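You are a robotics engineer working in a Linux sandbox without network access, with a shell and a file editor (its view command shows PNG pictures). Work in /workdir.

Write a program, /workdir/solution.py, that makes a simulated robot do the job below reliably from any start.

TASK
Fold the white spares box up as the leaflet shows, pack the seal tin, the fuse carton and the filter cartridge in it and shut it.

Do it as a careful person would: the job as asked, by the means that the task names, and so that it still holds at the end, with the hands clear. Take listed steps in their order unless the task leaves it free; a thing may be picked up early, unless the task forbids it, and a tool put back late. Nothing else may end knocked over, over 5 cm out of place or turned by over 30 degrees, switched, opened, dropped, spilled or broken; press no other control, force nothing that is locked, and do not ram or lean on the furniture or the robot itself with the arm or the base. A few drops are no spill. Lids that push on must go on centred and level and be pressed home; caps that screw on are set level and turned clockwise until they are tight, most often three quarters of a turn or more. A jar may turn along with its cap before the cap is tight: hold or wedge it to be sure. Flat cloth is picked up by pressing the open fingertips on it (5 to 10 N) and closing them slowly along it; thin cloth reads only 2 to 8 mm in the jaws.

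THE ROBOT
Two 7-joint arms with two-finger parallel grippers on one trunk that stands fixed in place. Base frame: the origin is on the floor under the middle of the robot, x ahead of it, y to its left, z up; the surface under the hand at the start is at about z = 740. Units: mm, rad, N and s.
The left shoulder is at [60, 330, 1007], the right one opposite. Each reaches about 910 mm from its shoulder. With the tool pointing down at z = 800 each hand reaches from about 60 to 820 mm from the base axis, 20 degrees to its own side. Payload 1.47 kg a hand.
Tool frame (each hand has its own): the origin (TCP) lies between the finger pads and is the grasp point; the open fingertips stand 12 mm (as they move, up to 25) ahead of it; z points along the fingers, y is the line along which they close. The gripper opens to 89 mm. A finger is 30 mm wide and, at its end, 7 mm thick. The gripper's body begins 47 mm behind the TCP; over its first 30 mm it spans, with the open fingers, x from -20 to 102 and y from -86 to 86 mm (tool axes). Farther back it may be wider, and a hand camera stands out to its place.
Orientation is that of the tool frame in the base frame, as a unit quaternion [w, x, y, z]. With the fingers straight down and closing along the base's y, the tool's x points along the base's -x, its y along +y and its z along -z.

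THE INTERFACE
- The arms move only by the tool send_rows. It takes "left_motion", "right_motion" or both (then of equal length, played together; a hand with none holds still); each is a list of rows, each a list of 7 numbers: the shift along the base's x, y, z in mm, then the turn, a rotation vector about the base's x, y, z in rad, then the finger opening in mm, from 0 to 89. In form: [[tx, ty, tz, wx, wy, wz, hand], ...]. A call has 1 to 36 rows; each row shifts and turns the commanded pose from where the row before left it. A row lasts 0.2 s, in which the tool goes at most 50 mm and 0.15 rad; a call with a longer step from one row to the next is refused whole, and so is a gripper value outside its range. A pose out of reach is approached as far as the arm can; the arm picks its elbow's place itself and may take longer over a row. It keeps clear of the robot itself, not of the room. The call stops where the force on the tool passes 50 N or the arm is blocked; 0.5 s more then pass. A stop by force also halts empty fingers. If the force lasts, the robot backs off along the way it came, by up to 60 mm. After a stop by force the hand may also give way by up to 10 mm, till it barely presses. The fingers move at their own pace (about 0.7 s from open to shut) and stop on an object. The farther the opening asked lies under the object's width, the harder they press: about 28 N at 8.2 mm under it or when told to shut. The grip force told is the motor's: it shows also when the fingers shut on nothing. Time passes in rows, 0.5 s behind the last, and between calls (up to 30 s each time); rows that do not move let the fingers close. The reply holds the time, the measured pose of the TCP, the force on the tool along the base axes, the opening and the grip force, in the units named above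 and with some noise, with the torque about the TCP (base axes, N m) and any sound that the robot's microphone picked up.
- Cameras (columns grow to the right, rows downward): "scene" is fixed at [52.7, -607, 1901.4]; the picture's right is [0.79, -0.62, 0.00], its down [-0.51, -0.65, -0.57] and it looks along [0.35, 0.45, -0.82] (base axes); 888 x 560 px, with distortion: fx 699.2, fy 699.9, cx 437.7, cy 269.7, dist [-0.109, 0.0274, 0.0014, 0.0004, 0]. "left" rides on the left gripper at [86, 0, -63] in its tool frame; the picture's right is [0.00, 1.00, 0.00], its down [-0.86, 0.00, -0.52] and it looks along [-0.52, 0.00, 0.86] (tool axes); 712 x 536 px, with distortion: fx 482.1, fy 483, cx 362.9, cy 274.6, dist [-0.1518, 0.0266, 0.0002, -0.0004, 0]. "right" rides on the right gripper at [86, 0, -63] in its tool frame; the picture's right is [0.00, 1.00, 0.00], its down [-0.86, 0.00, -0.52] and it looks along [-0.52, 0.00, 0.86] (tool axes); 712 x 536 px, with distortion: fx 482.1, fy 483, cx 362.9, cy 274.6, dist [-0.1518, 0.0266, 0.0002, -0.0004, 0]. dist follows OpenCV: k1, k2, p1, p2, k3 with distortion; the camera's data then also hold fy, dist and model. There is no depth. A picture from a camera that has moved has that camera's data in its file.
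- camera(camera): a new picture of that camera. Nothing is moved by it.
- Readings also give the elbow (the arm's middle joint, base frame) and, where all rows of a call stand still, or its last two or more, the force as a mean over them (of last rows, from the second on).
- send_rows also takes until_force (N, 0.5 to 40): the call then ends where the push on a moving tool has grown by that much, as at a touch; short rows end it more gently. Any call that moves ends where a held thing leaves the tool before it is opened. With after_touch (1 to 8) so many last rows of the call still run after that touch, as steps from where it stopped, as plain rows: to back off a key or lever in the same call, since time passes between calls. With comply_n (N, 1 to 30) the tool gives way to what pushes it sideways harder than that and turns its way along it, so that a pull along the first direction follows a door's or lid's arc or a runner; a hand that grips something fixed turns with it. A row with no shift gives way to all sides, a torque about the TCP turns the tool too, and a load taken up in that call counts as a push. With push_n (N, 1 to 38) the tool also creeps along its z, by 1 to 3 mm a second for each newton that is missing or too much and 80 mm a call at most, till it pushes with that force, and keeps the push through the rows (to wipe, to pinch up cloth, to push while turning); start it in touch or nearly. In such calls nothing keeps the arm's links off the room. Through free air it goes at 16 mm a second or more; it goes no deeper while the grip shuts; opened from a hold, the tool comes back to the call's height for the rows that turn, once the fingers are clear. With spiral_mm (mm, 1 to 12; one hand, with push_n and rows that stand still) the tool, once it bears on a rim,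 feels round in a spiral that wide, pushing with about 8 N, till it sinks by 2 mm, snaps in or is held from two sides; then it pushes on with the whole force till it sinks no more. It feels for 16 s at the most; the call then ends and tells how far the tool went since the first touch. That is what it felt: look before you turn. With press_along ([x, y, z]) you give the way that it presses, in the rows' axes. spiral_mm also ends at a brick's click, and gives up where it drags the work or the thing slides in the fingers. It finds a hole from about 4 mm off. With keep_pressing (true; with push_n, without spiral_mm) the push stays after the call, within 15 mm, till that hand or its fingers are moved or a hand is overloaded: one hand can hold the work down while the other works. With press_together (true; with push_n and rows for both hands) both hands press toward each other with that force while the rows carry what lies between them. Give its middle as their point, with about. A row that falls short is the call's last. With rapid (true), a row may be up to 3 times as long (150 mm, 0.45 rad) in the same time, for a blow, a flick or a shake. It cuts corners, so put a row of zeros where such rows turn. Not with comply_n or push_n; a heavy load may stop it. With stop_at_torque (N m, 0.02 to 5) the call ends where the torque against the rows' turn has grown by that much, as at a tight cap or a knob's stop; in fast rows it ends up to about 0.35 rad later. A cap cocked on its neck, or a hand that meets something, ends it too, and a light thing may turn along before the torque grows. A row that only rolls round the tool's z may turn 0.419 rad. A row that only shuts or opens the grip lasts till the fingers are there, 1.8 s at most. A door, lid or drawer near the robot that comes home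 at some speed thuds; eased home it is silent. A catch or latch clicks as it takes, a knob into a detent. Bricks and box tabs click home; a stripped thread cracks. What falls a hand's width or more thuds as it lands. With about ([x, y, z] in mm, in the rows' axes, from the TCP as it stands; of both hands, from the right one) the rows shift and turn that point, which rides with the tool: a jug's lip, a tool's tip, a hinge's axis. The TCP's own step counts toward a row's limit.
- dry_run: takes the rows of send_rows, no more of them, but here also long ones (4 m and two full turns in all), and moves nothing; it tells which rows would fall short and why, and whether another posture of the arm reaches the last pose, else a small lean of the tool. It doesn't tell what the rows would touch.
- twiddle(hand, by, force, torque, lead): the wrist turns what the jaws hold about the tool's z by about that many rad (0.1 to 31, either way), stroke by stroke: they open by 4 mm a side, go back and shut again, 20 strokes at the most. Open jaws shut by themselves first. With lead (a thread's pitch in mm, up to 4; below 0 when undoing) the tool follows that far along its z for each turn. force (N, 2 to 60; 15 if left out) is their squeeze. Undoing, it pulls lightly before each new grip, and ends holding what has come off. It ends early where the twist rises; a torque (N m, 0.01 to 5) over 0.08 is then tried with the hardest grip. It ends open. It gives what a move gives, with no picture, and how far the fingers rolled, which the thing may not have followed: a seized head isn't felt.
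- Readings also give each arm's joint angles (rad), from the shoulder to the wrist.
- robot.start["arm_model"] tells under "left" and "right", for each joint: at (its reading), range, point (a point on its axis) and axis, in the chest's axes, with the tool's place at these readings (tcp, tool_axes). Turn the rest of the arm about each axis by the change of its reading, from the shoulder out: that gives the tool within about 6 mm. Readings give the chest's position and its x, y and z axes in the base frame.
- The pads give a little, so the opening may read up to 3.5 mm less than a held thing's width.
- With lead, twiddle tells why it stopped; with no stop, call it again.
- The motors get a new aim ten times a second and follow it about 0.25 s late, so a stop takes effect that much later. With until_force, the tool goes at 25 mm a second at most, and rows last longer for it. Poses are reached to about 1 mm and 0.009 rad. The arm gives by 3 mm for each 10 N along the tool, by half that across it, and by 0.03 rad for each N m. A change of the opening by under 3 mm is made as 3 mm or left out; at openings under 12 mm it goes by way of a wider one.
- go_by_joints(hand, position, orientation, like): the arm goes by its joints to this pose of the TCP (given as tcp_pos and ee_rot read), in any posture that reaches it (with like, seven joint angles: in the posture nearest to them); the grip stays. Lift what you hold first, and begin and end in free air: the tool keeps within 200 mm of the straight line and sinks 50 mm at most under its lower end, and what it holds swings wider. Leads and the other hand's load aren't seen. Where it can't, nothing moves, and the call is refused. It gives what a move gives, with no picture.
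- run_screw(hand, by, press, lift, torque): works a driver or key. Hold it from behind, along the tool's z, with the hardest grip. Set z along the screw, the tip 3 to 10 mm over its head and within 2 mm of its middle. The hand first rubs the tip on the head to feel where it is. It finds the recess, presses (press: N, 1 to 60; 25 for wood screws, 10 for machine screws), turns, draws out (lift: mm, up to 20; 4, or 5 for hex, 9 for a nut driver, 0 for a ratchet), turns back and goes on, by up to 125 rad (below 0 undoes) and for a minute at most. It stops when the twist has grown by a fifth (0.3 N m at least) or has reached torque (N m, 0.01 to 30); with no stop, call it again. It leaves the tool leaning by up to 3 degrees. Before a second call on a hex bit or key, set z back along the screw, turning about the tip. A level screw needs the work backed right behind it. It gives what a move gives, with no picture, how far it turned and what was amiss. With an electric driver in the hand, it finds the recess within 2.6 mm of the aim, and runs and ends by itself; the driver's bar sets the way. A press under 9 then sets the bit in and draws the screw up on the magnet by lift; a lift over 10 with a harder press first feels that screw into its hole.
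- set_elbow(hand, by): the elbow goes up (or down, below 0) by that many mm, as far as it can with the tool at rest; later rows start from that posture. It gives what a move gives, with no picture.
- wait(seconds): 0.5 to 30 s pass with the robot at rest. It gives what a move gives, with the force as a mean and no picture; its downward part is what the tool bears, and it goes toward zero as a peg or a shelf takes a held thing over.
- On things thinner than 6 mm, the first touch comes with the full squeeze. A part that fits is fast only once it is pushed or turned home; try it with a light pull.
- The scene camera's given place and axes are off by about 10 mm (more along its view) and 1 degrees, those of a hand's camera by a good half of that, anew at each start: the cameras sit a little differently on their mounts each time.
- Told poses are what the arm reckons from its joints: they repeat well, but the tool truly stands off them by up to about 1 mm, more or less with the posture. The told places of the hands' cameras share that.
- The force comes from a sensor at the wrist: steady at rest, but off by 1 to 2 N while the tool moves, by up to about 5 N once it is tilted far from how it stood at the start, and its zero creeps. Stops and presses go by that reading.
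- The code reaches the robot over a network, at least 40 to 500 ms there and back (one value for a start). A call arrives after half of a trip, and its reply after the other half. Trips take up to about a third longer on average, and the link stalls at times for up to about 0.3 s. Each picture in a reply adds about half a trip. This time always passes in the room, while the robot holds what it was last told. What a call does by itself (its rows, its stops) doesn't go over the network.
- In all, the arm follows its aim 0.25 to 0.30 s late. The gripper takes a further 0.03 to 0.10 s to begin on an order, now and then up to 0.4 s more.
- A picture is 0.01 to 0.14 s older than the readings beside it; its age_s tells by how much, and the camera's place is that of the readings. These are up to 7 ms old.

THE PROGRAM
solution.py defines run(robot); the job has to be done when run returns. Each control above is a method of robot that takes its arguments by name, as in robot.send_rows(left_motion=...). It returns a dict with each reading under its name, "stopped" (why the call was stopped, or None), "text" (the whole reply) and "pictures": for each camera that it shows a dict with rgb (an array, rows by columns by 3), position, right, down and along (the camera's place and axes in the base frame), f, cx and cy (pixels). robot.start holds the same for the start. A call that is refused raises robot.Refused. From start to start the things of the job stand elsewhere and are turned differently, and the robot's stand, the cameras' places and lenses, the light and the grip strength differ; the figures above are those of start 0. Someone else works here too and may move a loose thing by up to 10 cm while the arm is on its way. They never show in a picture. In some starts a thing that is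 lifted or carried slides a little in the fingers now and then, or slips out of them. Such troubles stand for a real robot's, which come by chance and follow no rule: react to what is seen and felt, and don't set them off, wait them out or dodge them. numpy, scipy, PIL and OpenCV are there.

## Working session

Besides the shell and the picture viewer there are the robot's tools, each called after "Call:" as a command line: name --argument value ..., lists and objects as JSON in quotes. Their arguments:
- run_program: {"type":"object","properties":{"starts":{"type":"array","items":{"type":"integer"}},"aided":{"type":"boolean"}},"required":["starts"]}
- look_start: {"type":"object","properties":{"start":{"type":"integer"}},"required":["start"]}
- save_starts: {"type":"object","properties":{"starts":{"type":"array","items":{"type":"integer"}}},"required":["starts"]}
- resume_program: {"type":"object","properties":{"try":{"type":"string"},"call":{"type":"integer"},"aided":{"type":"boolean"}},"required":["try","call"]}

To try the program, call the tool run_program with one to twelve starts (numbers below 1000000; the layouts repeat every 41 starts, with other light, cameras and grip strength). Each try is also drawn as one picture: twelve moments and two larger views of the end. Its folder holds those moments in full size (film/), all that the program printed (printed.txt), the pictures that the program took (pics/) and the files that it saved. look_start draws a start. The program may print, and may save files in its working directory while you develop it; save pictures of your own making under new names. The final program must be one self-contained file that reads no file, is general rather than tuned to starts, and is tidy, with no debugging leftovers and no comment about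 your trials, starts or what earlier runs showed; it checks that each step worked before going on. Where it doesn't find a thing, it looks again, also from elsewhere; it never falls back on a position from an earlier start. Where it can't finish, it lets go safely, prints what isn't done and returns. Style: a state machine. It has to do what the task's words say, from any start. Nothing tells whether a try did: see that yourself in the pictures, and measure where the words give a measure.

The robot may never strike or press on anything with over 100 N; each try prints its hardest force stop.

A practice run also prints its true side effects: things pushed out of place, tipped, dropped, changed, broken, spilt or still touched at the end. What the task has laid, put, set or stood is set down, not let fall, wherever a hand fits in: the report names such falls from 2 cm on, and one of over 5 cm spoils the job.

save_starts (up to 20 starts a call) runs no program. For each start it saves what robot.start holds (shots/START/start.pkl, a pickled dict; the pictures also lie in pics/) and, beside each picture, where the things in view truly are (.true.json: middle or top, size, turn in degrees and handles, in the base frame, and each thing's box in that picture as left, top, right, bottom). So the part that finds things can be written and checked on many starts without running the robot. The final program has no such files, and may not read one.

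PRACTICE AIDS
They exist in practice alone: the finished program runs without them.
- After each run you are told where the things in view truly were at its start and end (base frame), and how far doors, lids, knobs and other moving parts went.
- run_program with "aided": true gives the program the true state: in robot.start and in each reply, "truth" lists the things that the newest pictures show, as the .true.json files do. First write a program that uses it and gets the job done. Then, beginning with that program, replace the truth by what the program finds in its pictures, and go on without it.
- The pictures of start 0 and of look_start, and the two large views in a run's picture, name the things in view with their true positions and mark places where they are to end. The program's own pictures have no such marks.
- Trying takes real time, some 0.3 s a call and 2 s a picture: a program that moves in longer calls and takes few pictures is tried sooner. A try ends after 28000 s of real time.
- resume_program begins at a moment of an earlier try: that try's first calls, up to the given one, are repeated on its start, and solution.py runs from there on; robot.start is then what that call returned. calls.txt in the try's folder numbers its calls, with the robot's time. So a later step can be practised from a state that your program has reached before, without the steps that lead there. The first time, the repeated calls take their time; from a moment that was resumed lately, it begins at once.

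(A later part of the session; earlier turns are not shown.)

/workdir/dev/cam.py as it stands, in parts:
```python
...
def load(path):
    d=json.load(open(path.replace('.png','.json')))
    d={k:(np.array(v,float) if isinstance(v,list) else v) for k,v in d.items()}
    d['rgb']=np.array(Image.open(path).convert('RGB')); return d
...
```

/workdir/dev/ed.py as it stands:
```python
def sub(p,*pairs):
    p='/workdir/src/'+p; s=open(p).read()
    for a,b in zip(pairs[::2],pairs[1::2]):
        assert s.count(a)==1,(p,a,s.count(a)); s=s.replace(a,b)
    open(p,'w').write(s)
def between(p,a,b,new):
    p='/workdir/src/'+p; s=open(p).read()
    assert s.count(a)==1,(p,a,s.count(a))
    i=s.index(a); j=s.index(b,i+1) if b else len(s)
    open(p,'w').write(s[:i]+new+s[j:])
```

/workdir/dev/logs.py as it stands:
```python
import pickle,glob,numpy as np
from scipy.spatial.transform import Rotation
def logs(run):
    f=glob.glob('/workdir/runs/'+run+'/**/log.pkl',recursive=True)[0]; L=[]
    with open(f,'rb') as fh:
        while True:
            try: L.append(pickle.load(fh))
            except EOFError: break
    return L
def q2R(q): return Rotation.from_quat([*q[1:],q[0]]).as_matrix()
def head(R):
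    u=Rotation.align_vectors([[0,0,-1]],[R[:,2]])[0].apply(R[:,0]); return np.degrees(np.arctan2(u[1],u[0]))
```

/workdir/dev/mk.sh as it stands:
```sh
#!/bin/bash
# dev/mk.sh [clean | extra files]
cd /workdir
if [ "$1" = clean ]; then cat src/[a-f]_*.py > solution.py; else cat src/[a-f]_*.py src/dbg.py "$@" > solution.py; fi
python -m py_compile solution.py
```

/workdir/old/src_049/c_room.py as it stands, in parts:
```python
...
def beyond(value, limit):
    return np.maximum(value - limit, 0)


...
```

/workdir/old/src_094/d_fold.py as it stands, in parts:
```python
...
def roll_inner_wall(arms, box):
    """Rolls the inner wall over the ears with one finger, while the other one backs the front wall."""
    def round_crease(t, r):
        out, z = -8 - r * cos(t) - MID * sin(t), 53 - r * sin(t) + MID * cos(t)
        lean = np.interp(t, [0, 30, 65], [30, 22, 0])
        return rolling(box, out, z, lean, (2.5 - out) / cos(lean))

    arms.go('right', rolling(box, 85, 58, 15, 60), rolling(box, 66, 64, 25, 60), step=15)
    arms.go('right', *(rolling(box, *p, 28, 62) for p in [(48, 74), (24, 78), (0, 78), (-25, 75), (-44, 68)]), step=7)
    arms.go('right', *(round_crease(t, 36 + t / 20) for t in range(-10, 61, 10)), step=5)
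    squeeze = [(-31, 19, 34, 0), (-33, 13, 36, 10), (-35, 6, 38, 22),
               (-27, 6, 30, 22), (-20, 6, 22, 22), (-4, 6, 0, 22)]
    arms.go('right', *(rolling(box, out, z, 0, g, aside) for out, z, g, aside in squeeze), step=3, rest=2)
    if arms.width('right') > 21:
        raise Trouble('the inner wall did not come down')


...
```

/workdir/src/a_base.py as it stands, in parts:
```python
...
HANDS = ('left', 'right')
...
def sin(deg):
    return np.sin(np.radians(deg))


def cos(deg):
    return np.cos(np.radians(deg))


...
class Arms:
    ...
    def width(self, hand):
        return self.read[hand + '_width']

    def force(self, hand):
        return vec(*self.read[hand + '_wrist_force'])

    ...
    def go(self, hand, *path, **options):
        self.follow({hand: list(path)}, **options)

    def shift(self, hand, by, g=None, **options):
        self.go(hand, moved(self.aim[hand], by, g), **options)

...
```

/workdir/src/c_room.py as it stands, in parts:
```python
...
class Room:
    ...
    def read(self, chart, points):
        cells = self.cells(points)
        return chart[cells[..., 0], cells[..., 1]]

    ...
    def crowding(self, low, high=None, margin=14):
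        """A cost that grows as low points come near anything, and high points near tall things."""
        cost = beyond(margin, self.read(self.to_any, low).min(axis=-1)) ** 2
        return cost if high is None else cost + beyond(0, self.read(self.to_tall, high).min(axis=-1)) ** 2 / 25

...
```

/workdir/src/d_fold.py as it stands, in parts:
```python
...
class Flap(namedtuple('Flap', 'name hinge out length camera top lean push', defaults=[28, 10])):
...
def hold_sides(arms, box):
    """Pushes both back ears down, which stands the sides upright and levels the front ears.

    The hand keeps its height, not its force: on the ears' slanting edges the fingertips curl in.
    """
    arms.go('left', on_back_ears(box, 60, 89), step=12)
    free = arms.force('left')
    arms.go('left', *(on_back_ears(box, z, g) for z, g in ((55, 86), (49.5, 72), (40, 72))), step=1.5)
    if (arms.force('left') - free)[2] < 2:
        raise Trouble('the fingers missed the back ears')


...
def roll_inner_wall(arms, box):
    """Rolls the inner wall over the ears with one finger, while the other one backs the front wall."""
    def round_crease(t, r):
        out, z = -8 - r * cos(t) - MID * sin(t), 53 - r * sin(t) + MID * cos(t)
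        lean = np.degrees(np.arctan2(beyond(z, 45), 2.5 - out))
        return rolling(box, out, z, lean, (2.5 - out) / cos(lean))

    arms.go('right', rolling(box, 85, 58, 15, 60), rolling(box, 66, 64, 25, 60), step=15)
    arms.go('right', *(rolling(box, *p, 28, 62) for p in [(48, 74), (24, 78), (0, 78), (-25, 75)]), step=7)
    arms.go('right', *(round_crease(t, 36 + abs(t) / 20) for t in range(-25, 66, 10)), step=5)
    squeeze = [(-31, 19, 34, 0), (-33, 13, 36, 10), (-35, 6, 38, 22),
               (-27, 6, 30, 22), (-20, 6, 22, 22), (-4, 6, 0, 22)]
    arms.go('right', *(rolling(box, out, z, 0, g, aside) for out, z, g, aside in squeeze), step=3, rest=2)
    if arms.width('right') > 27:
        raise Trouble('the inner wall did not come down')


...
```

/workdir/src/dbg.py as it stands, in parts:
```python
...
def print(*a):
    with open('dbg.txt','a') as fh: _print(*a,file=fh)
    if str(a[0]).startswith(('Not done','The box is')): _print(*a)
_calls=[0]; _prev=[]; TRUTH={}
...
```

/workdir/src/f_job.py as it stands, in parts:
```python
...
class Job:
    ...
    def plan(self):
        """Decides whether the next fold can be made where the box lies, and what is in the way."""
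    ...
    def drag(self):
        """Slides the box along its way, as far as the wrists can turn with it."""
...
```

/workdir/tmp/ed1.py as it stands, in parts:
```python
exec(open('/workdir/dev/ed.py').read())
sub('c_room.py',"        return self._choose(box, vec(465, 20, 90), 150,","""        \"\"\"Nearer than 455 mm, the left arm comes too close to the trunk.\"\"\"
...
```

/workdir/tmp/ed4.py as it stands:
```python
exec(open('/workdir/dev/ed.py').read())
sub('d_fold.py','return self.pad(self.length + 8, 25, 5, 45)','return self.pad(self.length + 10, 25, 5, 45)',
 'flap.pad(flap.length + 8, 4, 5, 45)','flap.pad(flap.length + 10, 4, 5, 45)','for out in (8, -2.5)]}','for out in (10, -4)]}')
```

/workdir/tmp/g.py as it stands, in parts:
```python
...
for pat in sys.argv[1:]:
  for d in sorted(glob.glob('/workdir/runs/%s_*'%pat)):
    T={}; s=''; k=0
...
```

```bash
cd /workdir && python - <<'EOF'
exec(open('/workdir/dev/ed.py').read())
sub('d_fold.py','''        lean = np.degrees(np.arctan2(beyond(z, 45), 2.5 - out))
''','''        lean = np.interp(t, [0, 30, 65], [30, 22, 0])
''',
'''for p in [(48, 74), (24, 78), (0, 78), (-25, 75)]), step=7)
    arms.go('right', *(round_crease(t, 36 + abs(t) / 20) for t in range(-25, 66, 10)), step=5)''',
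'''for p in [(48, 74), (24, 78), (0, 78), (-25, 75), (-44, 68)]), step=7)
    arms.go('right', *(round_crease(t, 36 + t / 20) for t in range(-10, 61, 10)), step=5)''',
'(40, 72)','(39, 72)',
'''    if arms.width('right') > 27:
''','''    if arms.width('right') > 27:
        arms.shift('right', 0 * Z, 89, rest=3)
''')
EOF
head -24 runs/094_start208/dbg.txt | cut -c1-200; head -14 runs/094_start505/dbg.txt | cut -c1-200; cat dev/log.py; cat src/c_room.py
```

```text
survey #13 t30 err -3,-1,-0.1 @635,233,-157
plan #13 t30  
make_room #23 t52  
inspect_tray #28 t57 err -2,0,-0.1 
plan #28 t57  
make_room #38 t77  
inspect_tray #43 t83 err -1,0,-0.1 
plan #43 t83  
drag #56 t109  @592,234,-116
inspect_tray #61 t116 err -1,-1,0.1 
plan #61 t116  
drag #74 t142  @546,208,-80
inspect_tray #79 t149 err -0,-0,0.2 
Trouble in inspect_tray: the box is not where it was left
inspect_tray #89 t165 err -0,-0,0.2 
plan #89 t165  
drag #102 t190  @520,188,-32
inspect_tray #107 t198 err 0,-0,-0.3 
plan #107 t198  
drag #120 t223  @516,130,-8
inspect_tray #125 t231 err 0,1,0.2 
plan #125 t231  
drag #139 t258  @513,121,-3
inspect_tray #144 t263 err -0,1,0.5 
survey #15 t38 err 2,1,-0.0 @384,-74,29
plan #15 t38  
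   STOP #26 stopped in row 28 (right hand): the force on the tool passed its limit at 50 N (the readin ['drag', 'slide']
drag #26 t63  @395,-44,9
Trouble in drag: the arm was stopped stopped in row 28 (right hand): the force on the tool passed its limit at 50 N (the readings are from after the stop); the commanded pose is now the measured one
inspect_tray #38 t84 err 1,-1,0.5 
plan #38 t84  
drag #51 t113  @442,31,2
inspect_tray #56 t119 err 1,-0,-0.2 
plan #56 t119  
raise_sides #88 t194  LBE=-10 LFE=-10 LS=79 RBE=-10 RFE=-10 RS=79 @443,31,2
inspect_tray #95 t205 err 0,-0,-0.1 
plan #95 t205  
fold_ears #129 t291  LBE=86 LFE=82 LS=80 RBE=85 RFE=82 RS=80
# dev/log.py RUN a b : the calls a..b of a run
import sys; sys.path.insert(0,'/workdir/dev')
from logs import *
def wrap(d): return (d+180)%360-180
def ang(T):
    s=['%s=%.0f'%(''.join(w[0] for w in n.split()[3:]).upper() if len(n.split())>4 else n.split()[3],t['now']) for n,t in sorted(T.items()) if 'now' in t and abs(t['now'])>=1 and n.startswith('white')]
    b=T.get('white spares box')
    if b: s+=['@%.0f,%.0f,%.0f'%(*b['centre'][:2],wrap(b['yaw']+90))]+(['TILT%s'%b['tilt']] if b['tilt'] else [])
    s+=['%s@%.0f,%.0f,%.0f'%(n.split()[1][:4],*t['centre'][:2],t['centre'][2]-740) for n,t in T.items() if n in('seal tin','fuse carton','filter cartridge')]
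    return s
if __name__=='__main__':
  T={}; prev=[]; a,b=int(sys.argv[2]),int(sys.argv[3])
  for n,name,kw,r in logs(sys.argv[1]):
    for t in r.get('truth',[]): T[t['name']]=t
    now=ang(T)
    if a<=n<=b and name!='camera':
        bx=r['box']; R=Rotation.from_euler('z',bx[2] if bx is not None else 0,degrees=True).as_matrix(); o=np.array([*bx[:2],740]) if bx is not None else 0
        s='%d t%.0f %s'%(n,r['time_s'],'.'.join(r['stack'][-2:]))
        for h in('left','right'):
            if h+'_motion' in kw or kw.get('hand')==h or len(sys.argv)>4:
                w=r[h+'_width']; tip=r[h+'_tcp_pos']+q2R(r[h+'_ee_rot'])[:,2]*np.interp(w,[0,10,30,50,70,89],[24.6,25,24.9,22.8,19,12.1])
                s+=' |%s %s f=%s w%.1f'%(h[0],','.join('%.0f'%v for v in (tip-o)@R),','.join('%.0f'%v for v in np.array(r[h+'_wrist_force'])@R),w)
        print(s,'STOP' if r.get('stopped') else '',r.get('heard',''),'|',' '.join(w for w in now if w not in prev))
    if name!='camera' or not a<=n<=b: prev=now


# ---------------------------------------------------------------- room on the table

# What the box and the fingers take up at the table's level, and what the hands take up above it.
BLANK = outline(FLAT, 14)[0]
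TRAY = np.vstack([outline(['lid'], 14)[0], outline(['rim'], 14)[0]])
LID_ROOM = [patch(120, 225, -120, 120), patch(225, 280, -72, 72)]
FOLD_LOW = np.vstack([patch(-195, -120, -80, 80), patch(-135, 135, -142, 142), patch(-25, 25, -160, 160), *LID_ROOM])
FOLD_HIGH = patch(-200, 220, -240, 240, pitch=25)
SHUT_LOW = np.vstack([patch(-90, 120, -90, 90), patch(165, 215, -148, 148), patch(280, 305, -25, 25), *LID_ROOM])
SHUT_HIGH = np.vstack([patch(-250, 300, -190, 190, pitch=25), patch(300, 400, -110, 110, pitch=25)])
PIVOT = vec(52, 0, 0)                   # the middle of the blank


def spread(points, places):
    """Where the points of a thing lie for each (x, y, deg) of an array of places."""
    x, y, deg = np.moveaxis(np.asarray(places, float)[..., None], -2, 0)
    a, l = points[:, 0], points[:, 1]
    return np.stack([x + a * cos(deg) - l * sin(deg), y + a * sin(deg) + l * cos(deg)], axis=-1)


def numbers(place):
    return vec(*place.o[:2], place.deg)


def gap(points, others):
    """The least distance, seen from above, between two sets of points."""
    return cKDTree(others[:, :2]).query(points[..., :2])[0].min(axis=-1)


def in_way(points, spares, margin=8):
    """For each spare, whether it lies among the points."""
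    return np.array([np.linalg.norm(points - place.o[:2], axis=-1).min(axis=-1)
                     < np.linalg.norm(SPARES[name].body, axis=1).max() + margin for name, place in spares.items()])


class Room:
    """A map of the table top, which tells how far it is to the things that have to be left alone."""

    PITCH = 4

    def __init__(self, views, box):
        self.level = grid(vec(560, 0, TABLE), 720, self.PITCH)
        self.open = np.any([wooden(view.colours(self.level)) for view in views], axis=0)
        self.edge = self.level[np.argmax(self.open.sum(axis=1) * self.PITCH > 250), 0, 0]
        half = [vec(a, l, 0) for part in FLAT for a, l in HALF_OUTLINE[part][1]]
        corners = self.cells(box.world(np.vstack([half, half[::-1] * vec(1, -1, 1)])))
        blank = cv2.fillPoly(np.zeros(self.open.shape, np.uint8), [corners[:, ::-1].astype(np.int32)], 1)
        self.open |= cv2.dilate(blank, np.ones((3, 3), np.uint8)) > 0
        self.to_any = self.to_tall = None

    def cells(self, points):
        return np.rint((points[..., :2] - self.level[0, 0, :2]) / self.PITCH).astype(int).clip(0, len(self.level) - 1)

    def read(self, chart, points):
        cells = self.cells(points)
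        return chart[cells[..., 0], cells[..., 1]]

    def on_table(self, place):
        return np.mean(self.read(self.open, place.world(circle(45)))) > 0.4

    def measure(self, spares):
        """Sorts what else stands on the table: small things are taken to be low, all others to be tall."""
        ahead = self.level[..., 0]
        free = self.open | ((ahead > 185) & (ahead < self.edge + 12))
        for place in spares.values():
            free |= np.linalg.norm(self.level - place.o, axis=-1) < 42
        _, labels, stats, _ = cv2.connectedComponentsWithStats((~free).astype(np.uint8))
        area = stats[labels, cv2.CC_STAT_AREA] * self.PITCH ** 2 * ~free
        self.to_any, self.to_tall = (
            self.PITCH * (distance_transform_edt(area <= least) - distance_transform_edt(area > least))
            for least in (500, 3500))

    def crowding(self, low, high=None, margin=14):
        """A cost that grows as low points come near anything, and high points near tall things."""
        cost = beyond(margin, self.read(self.to_any, low).min(axis=-1)) ** 2
        return cost if high is None else cost + beyond(0, self.read(self.to_tall, high).min(axis=-1)) ** 2 / 25

    def _choose(self, box, ideal, inset, low, high, poses, spares, slack, shunned=(0, 0)):
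        """The best place near `ideal` for a piece of work; the present one, if it is not much worse."""
        places = np.array([numbers(box), *((x, y, ideal[2]) for x in self.edge + np.arange(90, 260, 10)
                                           for y in range(-200, 300, 10))])
        taken, depth = spread(low, places), places[:, 0] - self.edge
        cost = self.crowding(taken, spread(high, places)) + 6 * in_way(taken, spares).sum(axis=0)
        cost += np.sum((wrap(places - ideal)[:, 2:] / 3) ** 2, axis=1)
        cost += np.sum(((places - ideal)[:, :2] / (25, 60)) ** 2, axis=1)
        cost += beyond(inset, depth) ** 2 / 4 + 30 * ((depth > shunned[0]) & (depth < shunned[1]))
        for hand, pose in poses(Place(0, 0, ideal[2])):
            reach = stretch(hand, moved(pose, places * (1, 1, 0)))
            cost += beyond(reach, 600) ** 2 / 40 + beyond(190, reach) ** 2 / 4
        return box if cost[0] < cost.min() + slack else Place(*places[np.argmin(cost)])

    def place_to_fold(self, box, spares, slack):
        """The blank's front edge is kept from lying just at the table's edge, where a finger would hook on that."""
        ideal = vec(max(self.edge + 200, 440), np.clip(box.o[1], 40, 120), 0)
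        return self._choose(box, ideal, 145, FOLD_LOW, FOLD_HIGH, fold_poses, spares, slack, (156, 186))

    def place_to_shut(self, box, slack=0):
        """Nearer than 455 mm, the left arm comes too close to the trunk."""
        inset = max(150, 455 - self.edge)
        return self._choose(box, vec(465, 20, 90), inset, SHUT_LOW, SHUT_HIGH, shut_poses, {}, slack)

    def way(self, start, goal, shape, spares, gripped=False):
        """Places that lead a shape to the goal, by way of a spot where it turns.

        Only a gripped one may turn as it goes: a card that pivots on one fingertip slips under the other one.
        """
        first, last = (vec(*place.world(PIVOT)[:2], place.deg) for place in (start, goal))
        last[2] = first[2] + wrap(last[2] - first[2])
        ends = [last] if abs(last[2] - first[2]) < 120 else [last, last - Z * 360 * np.sign(last[2] - first[2])]
        spots = [first, last, *patch(self.edge + 100, self.edge + 280, last[1] - 180, last[1] + 120, pitch=20)]
        corners = [[first, (x, y, first[2]), (x, y, end[2]), end] for end in ends for x, y, _ in spots]
        corners = np.array(corners + [np.linspace(first, last, 4)] * gripped)
        legs = [np.linspace(corners[:, i], corners[:, i + 1], count + 1, axis=1)[:, 1:]
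                for i, count in enumerate((10, 30, 10))]
        ways = np.concatenate([corners[:, :1], *legs], axis=1)
        length = np.linalg.norm(np.diff(ways, axis=1) * (1, 1, 2), axis=-1).sum(axis=1)
        ways[..., :2] = spread(-PIVOT[None], ways)[..., 0, :]
        taken = spread(shape, ways)
        cost = (self.crowding(taken) + beyond(self.edge + 85, ways[..., 0]) ** 2).mean(axis=1) * 5 + length / 25
        cost += 6 * in_way(taken.reshape(len(ways), -1, 2), spares).sum(axis=0)
        return [Place(*place) for place in ways[np.argmin(cost)]]

    def spot_aside(self, hand, name, spares, needed):
        """The nearest place for a spare where it is out of the way and easy to take again."""
        spots = patch(self.edge + 50, self.edge + 380, -600, 600, pitch=10)[:, None, :2]
        others = np.array([place.o for other, place in spares.items() if other != name])
        cost = self.crowding(spots, margin=90)
        cost += beyond(60, gap(spots, needed)) ** 2 + beyond(95, gap(spots, others)) ** 2
        cost += beyond(np.linalg.norm(spots[:, 0] - SHOULDER[hand][:2], axis=1), 620) ** 2
        cost += np.linalg.norm(spots[:, 0] - spares[name].o[:2], axis=1) / 10
        return vec(*spots[np.argmin(cost), 0], TABLE)
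```

```bash
cd /workdir && python dev/log.py 094_start505 18 27 both | cut -c1-190; python dev/log.py 094_start208 48 56 both| cut -c1-190;  python dev/log.py 094_start208 66 74 both| cut -c1-190; python - <<'EOF'
import sys; sys.path.insert(0,'/workdir/dev')
from logs import *
for run,ns in (('094_start505',(25,26)),):
  for n,name,kw,r in logs(run):
    if n in ns:
        print(n,r['left_tcp_pos'],r['right_tcp_pos'],r['left_joint angles'],r['right_joint angles'],r['right_elbow'])
        if n==26: print(np.round(np.array(kw['right_motion'])[::4],2))
EOF
```

```text
19 t46 hold.shift |l 27,104,12 f=0,0,-0 w0.0 |r -27,-104,25 f=-0,-0,0 w0.0   | 
20 t48 hold.press |l 28,104,2 f=-1,5,14 w0.0 |r -27,-104,26 f=-0,-0,0 w0.0   | 
21 t50 hold.press |l 28,103,3 f=1,-1,8 w0.0 |r -27,-104,25 f=-0,-0,0 w0.0   | 
22 t51 hold.shift |l 28,103,3 f=1,-2,8 w0.0 |r -27,-104,12 f=-0,0,0 w0.0   | 
23 t53 hold.press |l 28,103,3 f=1,-1,10 w0.0 |r -27,-105,2 f=-7,1,17 w0.0   | 
24 t55 hold.press |l 28,103,3 f=1,-0,11 w0.0 |r -27,-105,3 f=3,0,7 w0.0   | 
25 t56 hold.press |l 28,103,3 f=1,-1,11 w0.0 |r -27,-105,3 f=-2,-1,12 w0.0   | 
26 t63 drag.slide |l 94,109,3 f=-0,-0,0 w0.0 |r -54,-45,3 f=0,0,-0 w0.0 STOP  | @395,-44,9
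27 t64 let_go.release |l 95,106,16 f=0,0,-0 w0.0 |r -54,-46,3 f=-0,-0,-0 w0.0   | 
48 t92 hold.press |l -86,-67,3 f=3,-1,8 w0.0 |r 85,67,26 f=-0,1,0 w0.0   | 
49 t93 hold.press |l -86,-67,3 f=-1,1,8 w0.0 |r 85,67,26 f=-0,0,0 w0.0   | 
50 t94 hold.shift |l -86,-67,3 f=-0,0,10 w0.0 |r 85,67,13 f=-0,1,0 w0.0   | 
51 t96 hold.press |l -86,-67,3 f=-1,0,9 w0.0 |r 84,66,7 f=4,3,10 w0.0   | 
52 t97 hold.press |l -86,-67,3 f=-1,1,9 w0.0 |r 84,66,7 f=-0,1,8 w0.0   | 
53 t105 drag.slide |l 66,-110,2 f=-6,0,12 w0.0 |r 67,104,7 f=4,1,11 w0.0   | @597,230,-121
54 t106 drag.slide |l 79,-113,3 f=-5,-0,12 w0.0 |r 62,101,8 f=5,1,12 w0.0   | @593,233,-118
55 t107 drag.slide |l 82,-113,2 f=-6,-1,13 w0.0 |r 59,100,8 f=6,1,12 w0.0   | @593,234,-116
56 t109 slide.release |l 87,-114,7 f=0,0,0 w0.0 |r 57,100,13 f=-0,0,-0 w0.0   | @592,234,-116
66 t124 hold.press |l -108,10,2 f=2,-3,10 w0.0 |r 108,-10,25 f=0,1,-0 w0.0   | @593,234,-116
67 t125 hold.press |l -108,10,2 f=-0,2,7 w0.0 |r 108,-10,25 f=0,0,-0 w0.0   | 
68 t126 hold.shift |l -108,10,2 f=0,1,9 w0.0 |r 108,-10,12 f=0,1,-0 w0.0   | 
69 t128 hold.press |l -108,10,2 f=0,0,10 w0.0 |r 107,-9,6 f=4,-0,10 w0.0   | 
70 t130 hold.press |l -108,10,2 f=0,0,11 w0.0 |r 107,-9,6 f=0,1,9 w0.0   | 
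71 t138 drag.slide |l -1,-126,2 f=-3,3,13 w0.0 |r 149,25,6 f=2,-4,11 w0.0   | @551,206,-88
72 t139 drag.slide |l 19,-142,2 f=-6,3,15 w0.0 |r 142,32,6 f=4,-4,12 w0.0   | @547,208,-82
73 t140 drag.slide |l 23,-144,2 f=-6,1,15 w0.0 |r 140,35,6 f=4,-4,11 w0.0   | @547,208,-80
74 t142 slide.release |l 26,-148,9 f=0,0,-0 w0.0 |r 140,37,11 f=0,0,-0 w0.0   | @546,208,-80
25 [359.5, 31.1, 767.1] [412.6, -177.6, 767.1] [-0.063, 0.346, 0.805, 2.405, -0.49, 0.543, 0.801] [-0.201, 0.164, 0.578, 2.564, -0.201, 0.445, -0.225] [154.9, -319.9, 1289.1]
26 [414.9, 68.4, 767.3] [360.3, -138.8, 767.5] [-0.241, 0.424, 0.845, 2.328, -0.569, 0.599, 0.195] [-0.063, 0.079, 0.613, 2.658, -0.11, 0.426, 0.372] [127.9, -304.0, 1296.1]
[[ 0.    0.    0.   -0.01  0.   -0.    0.  ]
 [-3.26  0.6   0.    0.    0.   -0.03  0.  ]
 [-3.18  0.93  0.    0.    0.   -0.03  0.  ]
 [-3.07  1.25  0.    0.    0.   -0.03  0.  ]
 [-2.93  1.55  0.    0.    0.   -0.03  0.  ]
 [-2.76  1.84  0.    0.    0.   -0.03  0.  ]
 [ 1.04  3.79  0.    0.    0.   -0.01  0.  ]
 [ 3.34  4.38  0.    0.    0.    0.    0.  ]
 [ 3.34  4.38  0.    0.    0.    0.    0.  ]]
```

```bash
cd /workdir && cat > dev/drags.py <<'EOF'
# dev/drags.py NNN... : planned and true moves of the blank's pivot in each drag
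import sys,glob,os; sys.path.insert(0,'/workdir/dev')
from logs import *
def wrap(d): return (d+180)%360-180
def piv(p): return np.array([p[0]+52*np.cos(np.radians(p[2])),p[1]+52*np.sin(np.radians(p[2])),p[2]])
for pat in sys.argv[1:]:
  for d in sorted(glob.glob('/workdir/runs/%s_*'%pat)):
    T={}; s=''; a=None
    for n,name,kw,r in logs(os.path.basename(d)):
        for t in r.get('truth',[]): T[t['name']]=t
        st=r['stack']; b=T.get('white spares box')
        if b is None: continue
        now=piv([*b['centre'][:2],b['yaw']+90])
        if 'drag' in st and a is None: a=now; a0=piv(r['box'])
        if 'drag' not in st and a is not None:
            p=piv(r['box'])-a0; q=now-a; p[2]=wrap(p[2]); q[2]=wrap(q[2])
            s+=' | %.0f,%.0f,%.0f > %.0f,%.0f,%.0f'%(*p,*q); a=None
    print('%-8s'%os.path.basename(d).replace('start',''),s)
EOF
python dev/drags.py 094 091 090
```

```text
094_208   | -30,-53,58 > -18,-25,41 | -32,-46,62 > -14,-30,36 | 1,3,61 > 9,4,48 | -6,-40,32 > 3,-38,24 | -10,-3,8 > -3,-4,5 | -7,1,3 > -5,1,2
094_339   | 46,14,-5 > 41,12,-4 | 5,3,-1 > 5,2,0 | -39,5,-6 > -30,3,-2
094_505   | 0,0,0 > 17,13,-20 | 51,76,-10 > 48,69,-7
094_543   | -32,-33,16 > -25,-32,11 | -8,-2,5 > -4,-2,3
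094_602   | -62,-48,5 > -50,-38,4 | -14,-11,1 > -12,-10,1
094_617   | -101,20,8 > -81,19,7 | -20,1,2 > -19,-0,1
094_673   | -36,1,-18 > -29,2,-14 | -8,-1,-4 > -7,-1,-3
094_702   | 38,7,7 > 36,7,7
094_745   | 20,25,-7 > 19,24,-7
094_788   | -58,63,-45 > -39,59,-33 | -20,5,-12 > -14,3,-10 | -6,2,-3 > -5,2,-1
091_123  
091_130   | 21,5,-7 > 19,4,-7
091_170   | -67,1,15 > -46,4,12 | -22,-4,3 > -18,-5,1
091_208   | -54,-73,58 > -43,-37,43 | 10,-15,61 > 20,-9,32 | -12,-6,60 > -2,-5,42 | 0,0,0 > 4,-13,27 | -11,-29,13 > -5,-23,9 | -7,-6,4 > -7,-6,3
091_258   | -33,36,17 > -20,33,12 | -14,2,5 > -11,2,3
091_296   | -58,64,-45 > -35,57,-33 | -23,5,-14 > -18,7,-10 | -6,1,-3 > -6,2,-2
091_339   | 0,0,0 > 7,1,-1 | 39,14,-4 > 31,11,-3 | 7,2,-1 > 6,2,0
091_385   | -76,3,-5 > -57,1,-4
091_430   | -7,-25,-57 > -10,-25,-57 | 1,-20,-59 > 15,-18,-30 | 8,-2,-62 > 18,3,-43 | -10,-5,-26 > -1,-2,-17 | -9,-4,-9 > -3,-2,-5
091_473   | -66,-68,-14 > -50,-58,-11 | -17,-10,-3 > -14,-9,-1
091_505   | 0,0,0 > 24,19,-19 | 45,70,-10 > 40,60,-8 | 5,10,-2 > 4,9,-2
091_543   | -32,-33,16 > -22,-29,11 | -10,-4,4 > -10,-4,4
090_17    | -36,-0,-18 > -28,1,-14 | -9,-1,-4 > -8,-1,-2 | -1,-0,-2 > 0,0,-1
090_28    | -63,-48,5 > -44,-33,4 | -21,-12,1 > -16,-10,0
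090_29    | -33,-12,-18 > -21,-10,-13 | -13,-2,-5 > -9,-2,-4
090_43    | -106,12,9 > -78,13,8 | -28,10,2 > -21,7,0
090_46    | 38,7,8 > 31,5,5 | 7,3,3 > 6,2,2
090_60   
090_62    | 59,-12,-2 > 52,-10,-2 | 8,-2,-0 > 8,-2,0
090_65    | 79,61,18 > 76,53,12 | 3,9,7 > 6,8,4
```

```bash
cd /workdir && cat runs/094_start505/printed.txt | tail -3; grep -n "^26\| 26 " runs/094_start505/calls.txt | head -3 | cut -c1-400; python - <<'EOF'
import pickle,glob
s=pickle.load(open(sorted(glob.glob('/workdir/shots/*/start.pkl'))[0],'rb'))
print([j['range'] for j in s['arm_model']['right']['joints']] if 'joints' in s['arm_model']['right'] else s['arm_model']['right'])
EOF
cat > tmp/e.py <<'EOF'
@only
def e(self,arms,box):
    self.plan()
    note=arms.note
    def n2(r):
        r=note(r); print('#%d'%_calls[0],[np.round(arms.force(h),0).tolist() for h in HANDS],r['right_tcp_pos'],np.round(r['right_joint angles'],2).tolist(),r['time_s'],r.get('stopped')); return r
    send=self.robot.send_rows
    class R:
        Refused=self.robot.Refused
        def __getattr__(s,n): return getattr(self.robot,n)
        def send_rows(s,**kw):
            if len(kw.get('left_motion',[]))>20 and 'right_motion' in kw:
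                arms.note=n2
                cuts=[0,20,24,26,27,28,29,30,32,36]
                for a,b in zip(cuts,cuts[1:]):
                    if kw['left_motion'][a:b]: r=n2(send(left_motion=kw['left_motion'][a:b],right_motion=kw['right_motion'][a:b]))
                    if r['stopped']: break
                return r
            return send(**kw)
    arms.robot=R()
    self.drag()
EOF
X="tmp/x.py tmp/e.py" python dev/res.py 094_start505 15 plan
```

```text
The box is folded, packed and shut.
26:26 63.0 s send_rows
260:260 581.9 s go_by_joints
261:261 582.3 s camera
{'at': [1.34635, -0.65572, -0.79133, 2.1958, -0.45221, 1.45456, -2.41519], 'range': [[-3.05433, 3.05433], [-2.02458, 2.05949], [-3.05433, 3.05433], [-0.05236, 3.15905], [-3.05433, 3.05433], [-1.65806, 3.10669], [-3.05433, 3.05433]], 'point': [[60.0, -330.0, 0.0], [60.0, -330.0, 0.0], [20.2, -504.2, 232.2], [63.2, -483.9, 254.7], [345.9, -277.8, 284.2], [345.9, -277.8, 284.2], [402.7, -227.4, 187.2]], 'axis': [[0.0, 0.0, 1.0], [-0.9749, 0.2225, 0.0], [-0.1357, -0.5944, 0.7926], [-0.5598, 0.7061, 0.4336], [0.7423, 0.6599, -0.1162], [-0.6645, 0.7473, -0.0004], [0.0001, -0.0005, -1.0]], 'slides': [False, False, False, False, False, False, False], 'tcp': [402.7, -227.5, 37.4], 'tool_axes': [[-1.0, -0.0004, -0.0001], [-0.0004, 1.0, -0.0005], [0.0001, -0.0005, -1.0]]}
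```

Call:
resume_program --try "094_start505" --call 15 --aided true

```text
start 505: the program ran to its end; ended at 71 s after 17 calls; force stops 1, the hardest at 50 N; side effects: spares box right side is still touched; spares box left side is still touched; picture: runs/100_start505/film.png
truly, at the start (base frame, mm): white spares box middle [384.0, -74.0, 741.0], turned -61.0 degrees; seal tin middle [591.0, -199.0, 750.0], turned -12.0 degrees; white spares box inside top [385.0, -73.0, 743.0], turned -61.0 degrees; fuse carton middle [484.0, -237.0, 750.0], turned 165.0 degrees; filter cartridge middle [428.0, -306.0, 750.0], turned -173.0 degrees; white spares box lid middle [541.0, 13.0, 741.0], turned to -0.0 degrees (shut 90.0, open 0.0); white spares box right lid wing middle [590.0, -70.0, 741.0], turned to 0.0 degrees (shut 90.0, open 0.0); white spares box back wall middle [465.0, -29.0, 741.0], turned to -0.0 degrees (shut 90.0, open 0.0); white spares box right back ear middle [516.0, -123.0, 741.0], turned to 0.0 degrees (shut 90.0, open 0.0); white spares box lid flap middle [613.0, 53.0, 741.0], turned to 0.0 degrees (shut 90.0, open 0.0); white spares box left lid wing middle [497.0, 98.0, 741.0], turned to 0.0 degrees (shut 90.0, open 0.0); white spares box left back ear middle [412.0, 64.0, 741.0], turned to 0.0 degrees (shut 90.0, open 0.0); white spares box right side middle [436.0, -168.0, 741.0], turned to -0.0 degrees (shut 90.0, open 0.0); white spares box left side middle [332.0, 20.0, 741.0], turned to -0.0 degrees (shut 90.0, open 0.0); white spares box front wall middle [303.0, -119.0, 741.0], turned to -0.0 degrees (shut 90.0, open 0.0); white spares box right front ear middle [355.0, -212.0, 741.0], turned to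 -0.0 degrees (shut 90.0, open 0.0)
truly, at the end (base frame, mm): white spares box middle [400.0, -36.0, 741.0], turned -82.0 degrees; seal tin middle [591.0, -199.0, 750.0], turned -12.0 degrees; white spares box inside top [401.0, -36.0, 743.0], turned -82.0 degrees; fuse carton middle [484.0, -237.0, 750.0], turned 165.0 degrees; filter cartridge middle [428.0, -306.0, 750.0], turned -173.0 degrees; white spares box left side middle [385.0, 70.0, 741.0], turned to -0.0 degrees (shut 90.0, open 0.0); white spares box right front ear middle [323.0, -155.0, 742.0], turned to 0.1 degrees (shut 90.0, open 0.0); white spares box right side middle [414.0, -143.0, 742.0], turned to 0.0 degrees (shut 90.0, open 0.0); white spares box left back ear middle [476.0, 82.0, 742.0], turned to 0.4 degrees (shut 90.0, open 0.0); white spares box front wall middle [308.0, -49.0, 742.0], turned to 0.1 degrees (shut 90.0, open 0.0); white spares box wall top middle [280.0, -53.0, 742.0], turned to -0.0 degrees (shut 90.0, open 0.0); white spares box back wall middle [491.0, -24.0, 742.0], turned to 0.0 degrees (shut 90.0, open 0.0); white spares box left front ear middle [293.0, 57.0, 742.0], turned to 0.2 degrees (shut 90.0, open 0.0); white spares box inner wall middle [251.0, -57.0, 742.0], turned to -0.0 degrees (shut 90.0, open 0.0); white spares box right back ear middle [505.0, -130.0, 742.0], turned to 0.4 degrees (shut 90.0, open 0.0); white spares box left lid wing middle [567.0, 84.0, 742.0], turned to 0.0 degrees (shut 90.0, open 0.0)
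truly, parts that move: white spares box lid turns from 90 (shut) to 0 (open) degrees: -0 at the start, -0 to -0 on the way, -0 at the end; white spares box right lid wing turns from 90 (shut) to 0 (open) degrees: 0 at the start, 0 to 0 on the way, 0 at the end; white spares box back wall turns from 90 (shut) to 0 (open) degrees: -0 at the start, -0 to 0.1 on the way, 0 at the end; white spares box right back ear turns from 90 (shut) to 0 (open) degrees: 0 at the start, 0 to 0.4 on the way, 0.4 at the end; white spares box lid flap turns from 90 (shut) to 0 (open) degrees: 0 at the start, 0 to 0 on the way, 0 at the end; white spares box left lid wing turns from 90 (shut) to 0 (open) degrees: 0 at the start, 0 to 0 on the way, 0 at the end; white spares box left back ear turns from 90 (shut) to 0 (open) degrees: 0 at the start, 0 to 0.4 on the way, 0.4 at the end; white spares box right side turns from 90 (shut) to 0 (open) degrees: -0 at the start, -0 to -0 on the way, 0 at the end
TROUBLE the arm was stopped stopped in row 1 (right hand): the force on the tool passed its limit at 50 N (the readings are from after the stop); the commanded pose is now the measured one
```

```bash
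cd /workdir && cat runs/100_start505/dbg.txt | cut -c1-220
```

```text
plan #0 t38  
#12 [[-4.0, 0.0, 10.0], [3.0, -3.0, 9.0]] [360.9, -159.1, 766.9] [-0.12, 0.04, 0.62, 2.7, -0.06, 0.4, 0.2] 63.4 None
#13 [[-3.0, -1.0, 9.0], [-2.0, -5.0, 14.0]] [354.4, -148.8, 767.0] [-0.09, 0.05, 0.63, 2.7, -0.07, 0.41, 0.32] 65.2 None
#14 [[-2.0, -3.0, 8.0], [-3.0, -5.0, 14.0]] [358.1, -140.8, 767.1] [-0.08, 0.07, 0.62, 2.67, -0.11, 0.42, 0.37] 66.7 None
#15 [[-2.0, -3.0, 9.0], [-2.0, -4.0, 12.0]] [361.4, -136.1, 767.1] [-0.07, 0.09, 0.62, 2.65, -0.13, 0.42, 0.39] 67.9 None
#16 [[-3.0, -3.0, 9.0], [-3.0, -4.0, 13.0]] [364.4, -131.9, 767.1] [-0.06, 0.1, 0.61, 2.63, -0.14, 0.43, 0.41] 69.1 None
   STOP #17 stopped in row 1 (right hand): the force on the tool passed its limit at 50 N (the reading ['drag', 'slide', 'send_rows']
#17 [[-0.0, 0.0, 0.0], [0.0, -0.0, 1.0]] [364.4, -130.8, 767.5] [-0.06, 0.1, 0.62, 2.63, -0.14, 0.43, 0.4] 70.5 stopped in row 1 (right hand): the force on the tool passed its limit at 50 N (the readings are from after t
drag #17 t70  @399,-36,8
```

```bash
cd /workdir && python - <<'EOF'
exec(open('/workdir/dev/ed.py').read())
sub('c_room.py','''        cost = (self.crowding(taken) + beyond(self.edge + 85, ways[..., 0]) ** 2).mean(axis=1) * 5 + length / 25
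''','''        cost = self.crowding(taken) + self.crowding(taken, margin=35) / 10 + beyond(self.edge + 85, ways[..., 0]) ** 2
        cost = cost.mean(axis=1) * 5 + length / 25
''')
EOF
dev/mk.sh; python -m py_compile solution.py
```

```text
(no output)
```

Call:
run_program --starts '[339,702,820,821,822,823,824,826,827,828,830,832]' --aided true

```text
start 339: the program ran to its end; ended at 679 s after 331 calls; force stops 0; side effects: none; picture: runs/101_start339/film.png
truly, at the start (base frame, mm): white spares box middle [446.0, 20.0, 741.0], turned -85.0 degrees; seal tin middle [605.0, -186.0, 750.0], turned -36.0 degrees; white spares box inside top [447.0, 20.0, 743.0], turned -85.0 degrees; fuse carton middle [450.0, -268.0, 750.0], turned -65.0 degrees; filter cartridge middle [529.0, -254.0, 750.0], turned 173.0 degrees; white spares box left side middle [437.0, 127.0, 741.0], turned to -0.0 degrees (shut 90.0, open 0.0); white spares box back wall middle [538.0, 28.0, 741.0], turned to -0.0 degrees (shut 90.0, open 0.0); white spares box left back ear middle [528.0, 135.0, 741.0], turned to 0.0 degrees (shut 90.0, open 0.0); white spares box front wall middle [354.0, 12.0, 741.0], turned to -0.0 degrees (shut 90.0, open 0.0); white spares box left front ear middle [344.0, 119.0, 741.0], turned to -0.0 degrees (shut 90.0, open 0.0); white spares box wall top middle [325.0, 10.0, 741.0], turned to -0.0 degrees (shut 90.0, open 0.0); white spares box right side middle [455.0, -87.0, 741.0], turned to -0.0 degrees (shut 90.0, open 0.0); white spares box right back ear middle [546.0, -79.0, 741.0], turned to 0.0 degrees (shut 90.0, open 0.0); white spares box lid middle [624.0, 36.0, 741.0], turned to -0.0 degrees (shut 90.0, open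 0.0); white spares box inner wall middle [297.0, 7.0, 741.0], turned to -0.0 degrees (shut 90.0, open 0.0); white spares box left lid wing middle [619.0, 131.0, 741.0], turned to 0.0 degrees (shut 90.0, open 0.0)
truly, at the end (base frame, mm): white spares box middle [503.0, -60.0, 741.0], turned -1.0 degrees; white spares box inside top [503.0, -58.0, 743.0], turned -1.0 degrees; knurled piston nut middle [592.0, 413.0, 872.0], turned -90.0 degrees; follower plate middle [592.0, 413.0, 858.0], turned 90.0 degrees; new seal middle [592.0, 413.0, 847.0], turned 90.0 degrees; guide ring middle [592.0, 413.0, 834.0], turned 90.0 degrees; new seal middle [592.0, 413.0, 820.0], turned 90.0 degrees; grease tub middle [332.0, -620.0, 764.0], turned -90.0 degrees; worn seal middle [522.0, 288.0, 745.0], turned 90.0 degrees; scrap tray middle [592.0, 553.0, 754.0], turned -90.0 degrees
truly, parts that move: white spares box left side turns from 90 (shut) to 0 (open) degrees: -0 at the start, -0 to 145.8 on the way, 89.2 at the end; white spares box back wall turns from 90 (shut) to 0 (open) degrees: -0 at the start, -0.8 to 90.5 on the way, 87.5 at the end; white spares box left back ear turns from 90 (shut) to 0 (open) degrees: 0 at the start, -23.8 to 164.4 on the way, 89.6 at the end; white spares box front wall turns from 90 (shut) to 0 (open) degrees: -0 at the start, -0 to 90.7 on the way, 89.5 at the end; white spares box left front ear turns from 90 (shut) to 0 (open) degrees: -0 at the start, -23.8 to 155 on the way, 89.6 at the end; white spares box wall top turns from 90 (shut) to 0 (open) degrees: -0 at the start, -0 to 82.3 on the way, 80.5 at the end; white spares box right side turns from 90 (shut) to 0 (open) degrees: -0 at the start, -0 to 144.8 on the way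, 89.7 at the end; white spares box right back ear turns from 90 (shut) to 0 (open) degrees: 0 at the start, -21.3 to 163.4 on the way, 89.4 at the end
The box is folded, packed and shut.

start 702: the program ran to its end; ended at 603 s after 311 calls; force stops 0; side effects: none; picture: runs/101_start702/film.png
truly, at the start (base frame, mm): white spares box middle [455.0, 99.0, 741.0], turned -98.0 degrees; seal tin middle [652.0, -258.0, 750.0], turned 94.0 degrees; white spares box inside top [457.0, 99.0, 743.0], turned -98.0 degrees; fuse carton middle [421.0, -93.0, 750.0], turned 115.0 degrees; filter cartridge middle [389.0, -227.0, 750.0], turned 43.0 degrees; white spares box right back ear middle [532.0, -19.0, 741.0], turned to 0.0 degrees (shut 90.0, open 0.0); white spares box right side middle [441.0, -7.0, 741.0], turned to -0.0 degrees (shut 90.0, open 0.0); white spares box left side middle [470.0, 205.0, 741.0], turned to -0.0 degrees (shut 90.0, open 0.0); white spares box left front ear middle [378.0, 217.0, 741.0], turned to -0.0 degrees (shut 90.0, open 0.0); white spares box front wall middle [364.0, 111.0, 741.0], turned to -0.0 degrees (shut 90.0, open 0.0); white spares box right lid wing middle [623.0, -21.0, 741.0], turned to 0.0 degrees (shut 90.0, open 0.0); white spares box right front ear middle [349.0, 5.0, 741.0], turned to -0.0 degrees (shut 90.0, open 0.0); white spares box wall top middle [335.0, 115.0, 741.0], turned to -0.0 degrees (shut 90.0, open 0.0); white spares box left back ear middle [561.0, 193.0, 741.0], turned to 0.0 degrees (shut 90.0, open 0.0); white spares box inner wall middle [307.0, 119.0, 741.0], turned to -0.0 degrees (shut 90.0, open 0.0); white spares box back wall middle [547.0, 87.0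, 741.0], turned to -0.0 degrees (shut 90.0, open 0.0)
truly, at the end (base frame, mm): white spares box middle [467.0, -8.0, 741.0], turned 0.0 degrees; knurled piston nut middle [542.0, 463.0, 872.0], turned -90.0 degrees; follower plate middle [542.0, 463.0, 858.0], turned 90.0 degrees; new seal middle [542.0, 463.0, 847.0], turned 90.0 degrees; guide ring middle [542.0, 463.0, 834.0], turned 90.0 degrees; new seal middle [542.0, 463.0, 820.0], turned 90.0 degrees; worn seal middle [472.0, 338.0, 745.0], turned 90.0 degrees; grease tub middle [282.0, -570.0, 764.0], turned -90.0 degrees; worn seal middle [562.0, 338.0, 745.0], turned 90.0 degrees; care caddy middle [462.0, -695.0, 750.0], turned -90.0 degrees; scrap tray middle [542.0, 603.0, 754.0], turned -90.0 degrees
truly, parts that move: white spares box right back ear turns from 90 (shut) to 0 (open) degrees: 0 at the start, -26.2 to 161.7 on the way, 89.4 at the end; white spares box right side turns from 90 (shut) to 0 (open) degrees: -0 at the start, -0 to 146.7 on the way, 89.2 at the end; white spares box left side turns from 90 (shut) to 0 (open) degrees: -0 at the start, -0 to 145.6 on the way, 89.2 at the end; white spares box left front ear turns from 90 (shut) to 0 (open) degrees: -0 at the start, -23.2 to 155.9 on the way, 89.6 at the end; white spares box front wall turns from 90 (shut) to 0 (open) degrees: -0 at the start, -0.1 to 90.6 on the way, 89.4 at the end; white spares box right lid wing turns from 90 (shut) to 0 (open) degrees: 0 at the start, -0.2 to 172 on the way, 99 at the end; white spares box right front ear turns from 90 (shut) to 0 (open) degrees: -0 at the start, -26.2 to 155.1 on the way, 89.6 at the end; white spares box wall top turns from 90 (shut) to 0 (open) degrees: -0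 at the start, -0 to 90.3 on the way, 87 at the end
The box is folded, packed and shut.

start 820: the program ran to its end; ended at 612 s after 299 calls; force stops 0; side effects: none; picture: runs/101_start820/film.png
truly, at the start (base frame, mm): white spares box middle [449.0, 150.0, 741.0], turned -84.0 degrees; seal tin middle [550.0, -46.0, 750.0], turned 47.0 degrees; white spares box inside top [450.0, 151.0, 743.0], turned -84.0 degrees; fuse carton middle [438.0, -118.0, 750.0], turned -50.0 degrees; filter cartridge middle [510.0, -211.0, 750.0], turned -146.0 degrees; white spares box right side middle [460.0, 44.0, 741.0], turned to -0.0 degrees (shut 90.0, open 0.0); white spares box front wall middle [357.0, 141.0, 741.0], turned to -0.0 degrees (shut 90.0, open 0.0); white spares box back wall middle [540.0, 160.0, 741.0], turned to -0.0 degrees (shut 90.0, open 0.0); white spares box wall top middle [328.0, 138.0, 741.0], turned to -0.0 degrees (shut 90.0, open 0.0); white spares box right front ear middle [368.0, 35.0, 741.0], turned to -0.0 degrees (shut 90.0, open 0.0); white spares box right back ear middle [551.0, 53.0, 741.0], turned to 0.0 degrees (shut 90.0, open 0.0); white spares box left side middle [438.0, 257.0, 741.0], turned to -0.0 degrees (shut 90.0, open 0.0); white spares box inner wall middle [300.0, 135.0, 741.0], turned to -0.0 degrees (shut 90.0, open 0.0); white spares box left front ear middle [346.0, 247.0, 741.0], turned to -0.0 degrees (shut 90.0, open 0.0); white spares box left back ear middle [529.0, 266.0, 741.0], turned to 0.0 degrees (shut 90.0, open 0.0); white spares box lid middle [627.0, 169.0, 741.0], turned to -0.0 degrees (shut 90.0, open 0.0)
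truly, at the end (base frame, mm): white spares box middle [471.0, 22.0, 741.0], turned 1.0 degrees; grease tub middle [232.0, -520.0, 764.0], turned -90.0 degrees; care caddy middle [412.0, -645.0, 750.0], turned -90.0 degrees; oil bottle middle [232.0, -668.0, 785.0], turned -90.0 degrees
truly, parts that move: white spares box right side turns from 90 (shut) to 0 (open) degrees: -0 at the start, -0 to 145.2 on the way, 89.6 at the end; white spares box front wall turns from 90 (shut) to 0 (open) degrees: -0 at the start, -0.1 to 90.6 on the way, 89.5 at the end; white spares box back wall turns from 90 (shut) to 0 (open) degrees: -0 at the start, -0.6 to 90.5 on the way, 87.5 at the end; white spares box wall top turns from 90 (shut) to 0 (open) degrees: -0 at the start, -0 to 89.5 on the way, 85.6 at the end; white spares box right front ear turns from 90 (shut) to 0 (open) degrees: -0 at the start, -22.1 to 154.3 on the way, 89.6 at the end; white spares box right back ear turns from 90 (shut) to 0 (open) degrees: 0 at the start, -22.1 to 162.8 on the way, 89.4 at the end; white spares box left side turns from 90 (shut) to 0 (open) degrees: -0 at the start, -0 to 146.9 on the way, 89.2 at the end; white spares box inner wall turns from 90 (shut) to 0 (open) degrees: -0 at the start, -0 to 124.7 on the way, 93.9 at the end
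The box is folded, packed and shut.

start 821: the program ran to its end; ended at 700 s after 358 calls; force stops 1, the hardest at 50 N; side effects: none; picture: runs/101_start821/film.png
truly, at the start (base frame, mm): white spares box middle [456.0, 159.0, 741.0], turned -104.0 degrees; seal tin middle [355.0, -111.0, 750.0], turned -165.0 degrees; white spares box inside top [457.0, 158.0, 743.0], turned -104.0 degrees; fuse carton middle [629.0, -131.0, 750.0], turned 78.0 degrees; filter cartridge middle [553.0, -98.0, 750.0], turned -35.0 degrees; white spares box front wall middle [366.0, 181.0, 741.0], turned to -0.0 degrees (shut 90.0, open 0.0); white spares box right side middle [429.0, 55.0, 741.0], turned to -0.0 degrees (shut 90.0, open 0.0); white spares box back wall middle [545.0, 136.0, 741.0], turned to -0.0 degrees (shut 90.0, open 0.0); white spares box wall top middle [338.0, 188.0, 741.0], turned to -0.0 degrees (shut 90.0, open 0.0); white spares box right front ear middle [340.0, 77.0, 741.0], turned to -0.0 degrees (shut 90.0, open 0.0); white spares box left side middle [482.0, 262.0, 741.0], turned to -0.0 degrees (shut 90.0, open 0.0); white spares box right back ear middle [518.0, 32.0, 741.0], turned to 0.0 degrees (shut 90.0, open 0.0); white spares box inner wall middle [310.0, 195.0, 741.0], turned to -0.0 degrees (shut 90.0, open 0.0); white spares box left front ear middle [392.0, 285.0, 741.0], turned to -0.0 degrees (shut 90.0, open 0.0); white spares box left back ear middle [571.0, 240.0, 741.0], turned to 0.0 degrees (shut 90.0, open 0.0); white spares box lid middle [629.0, 115.0, 741.0], turned to -0.0 degrees (shut 90.0, open 0.0)
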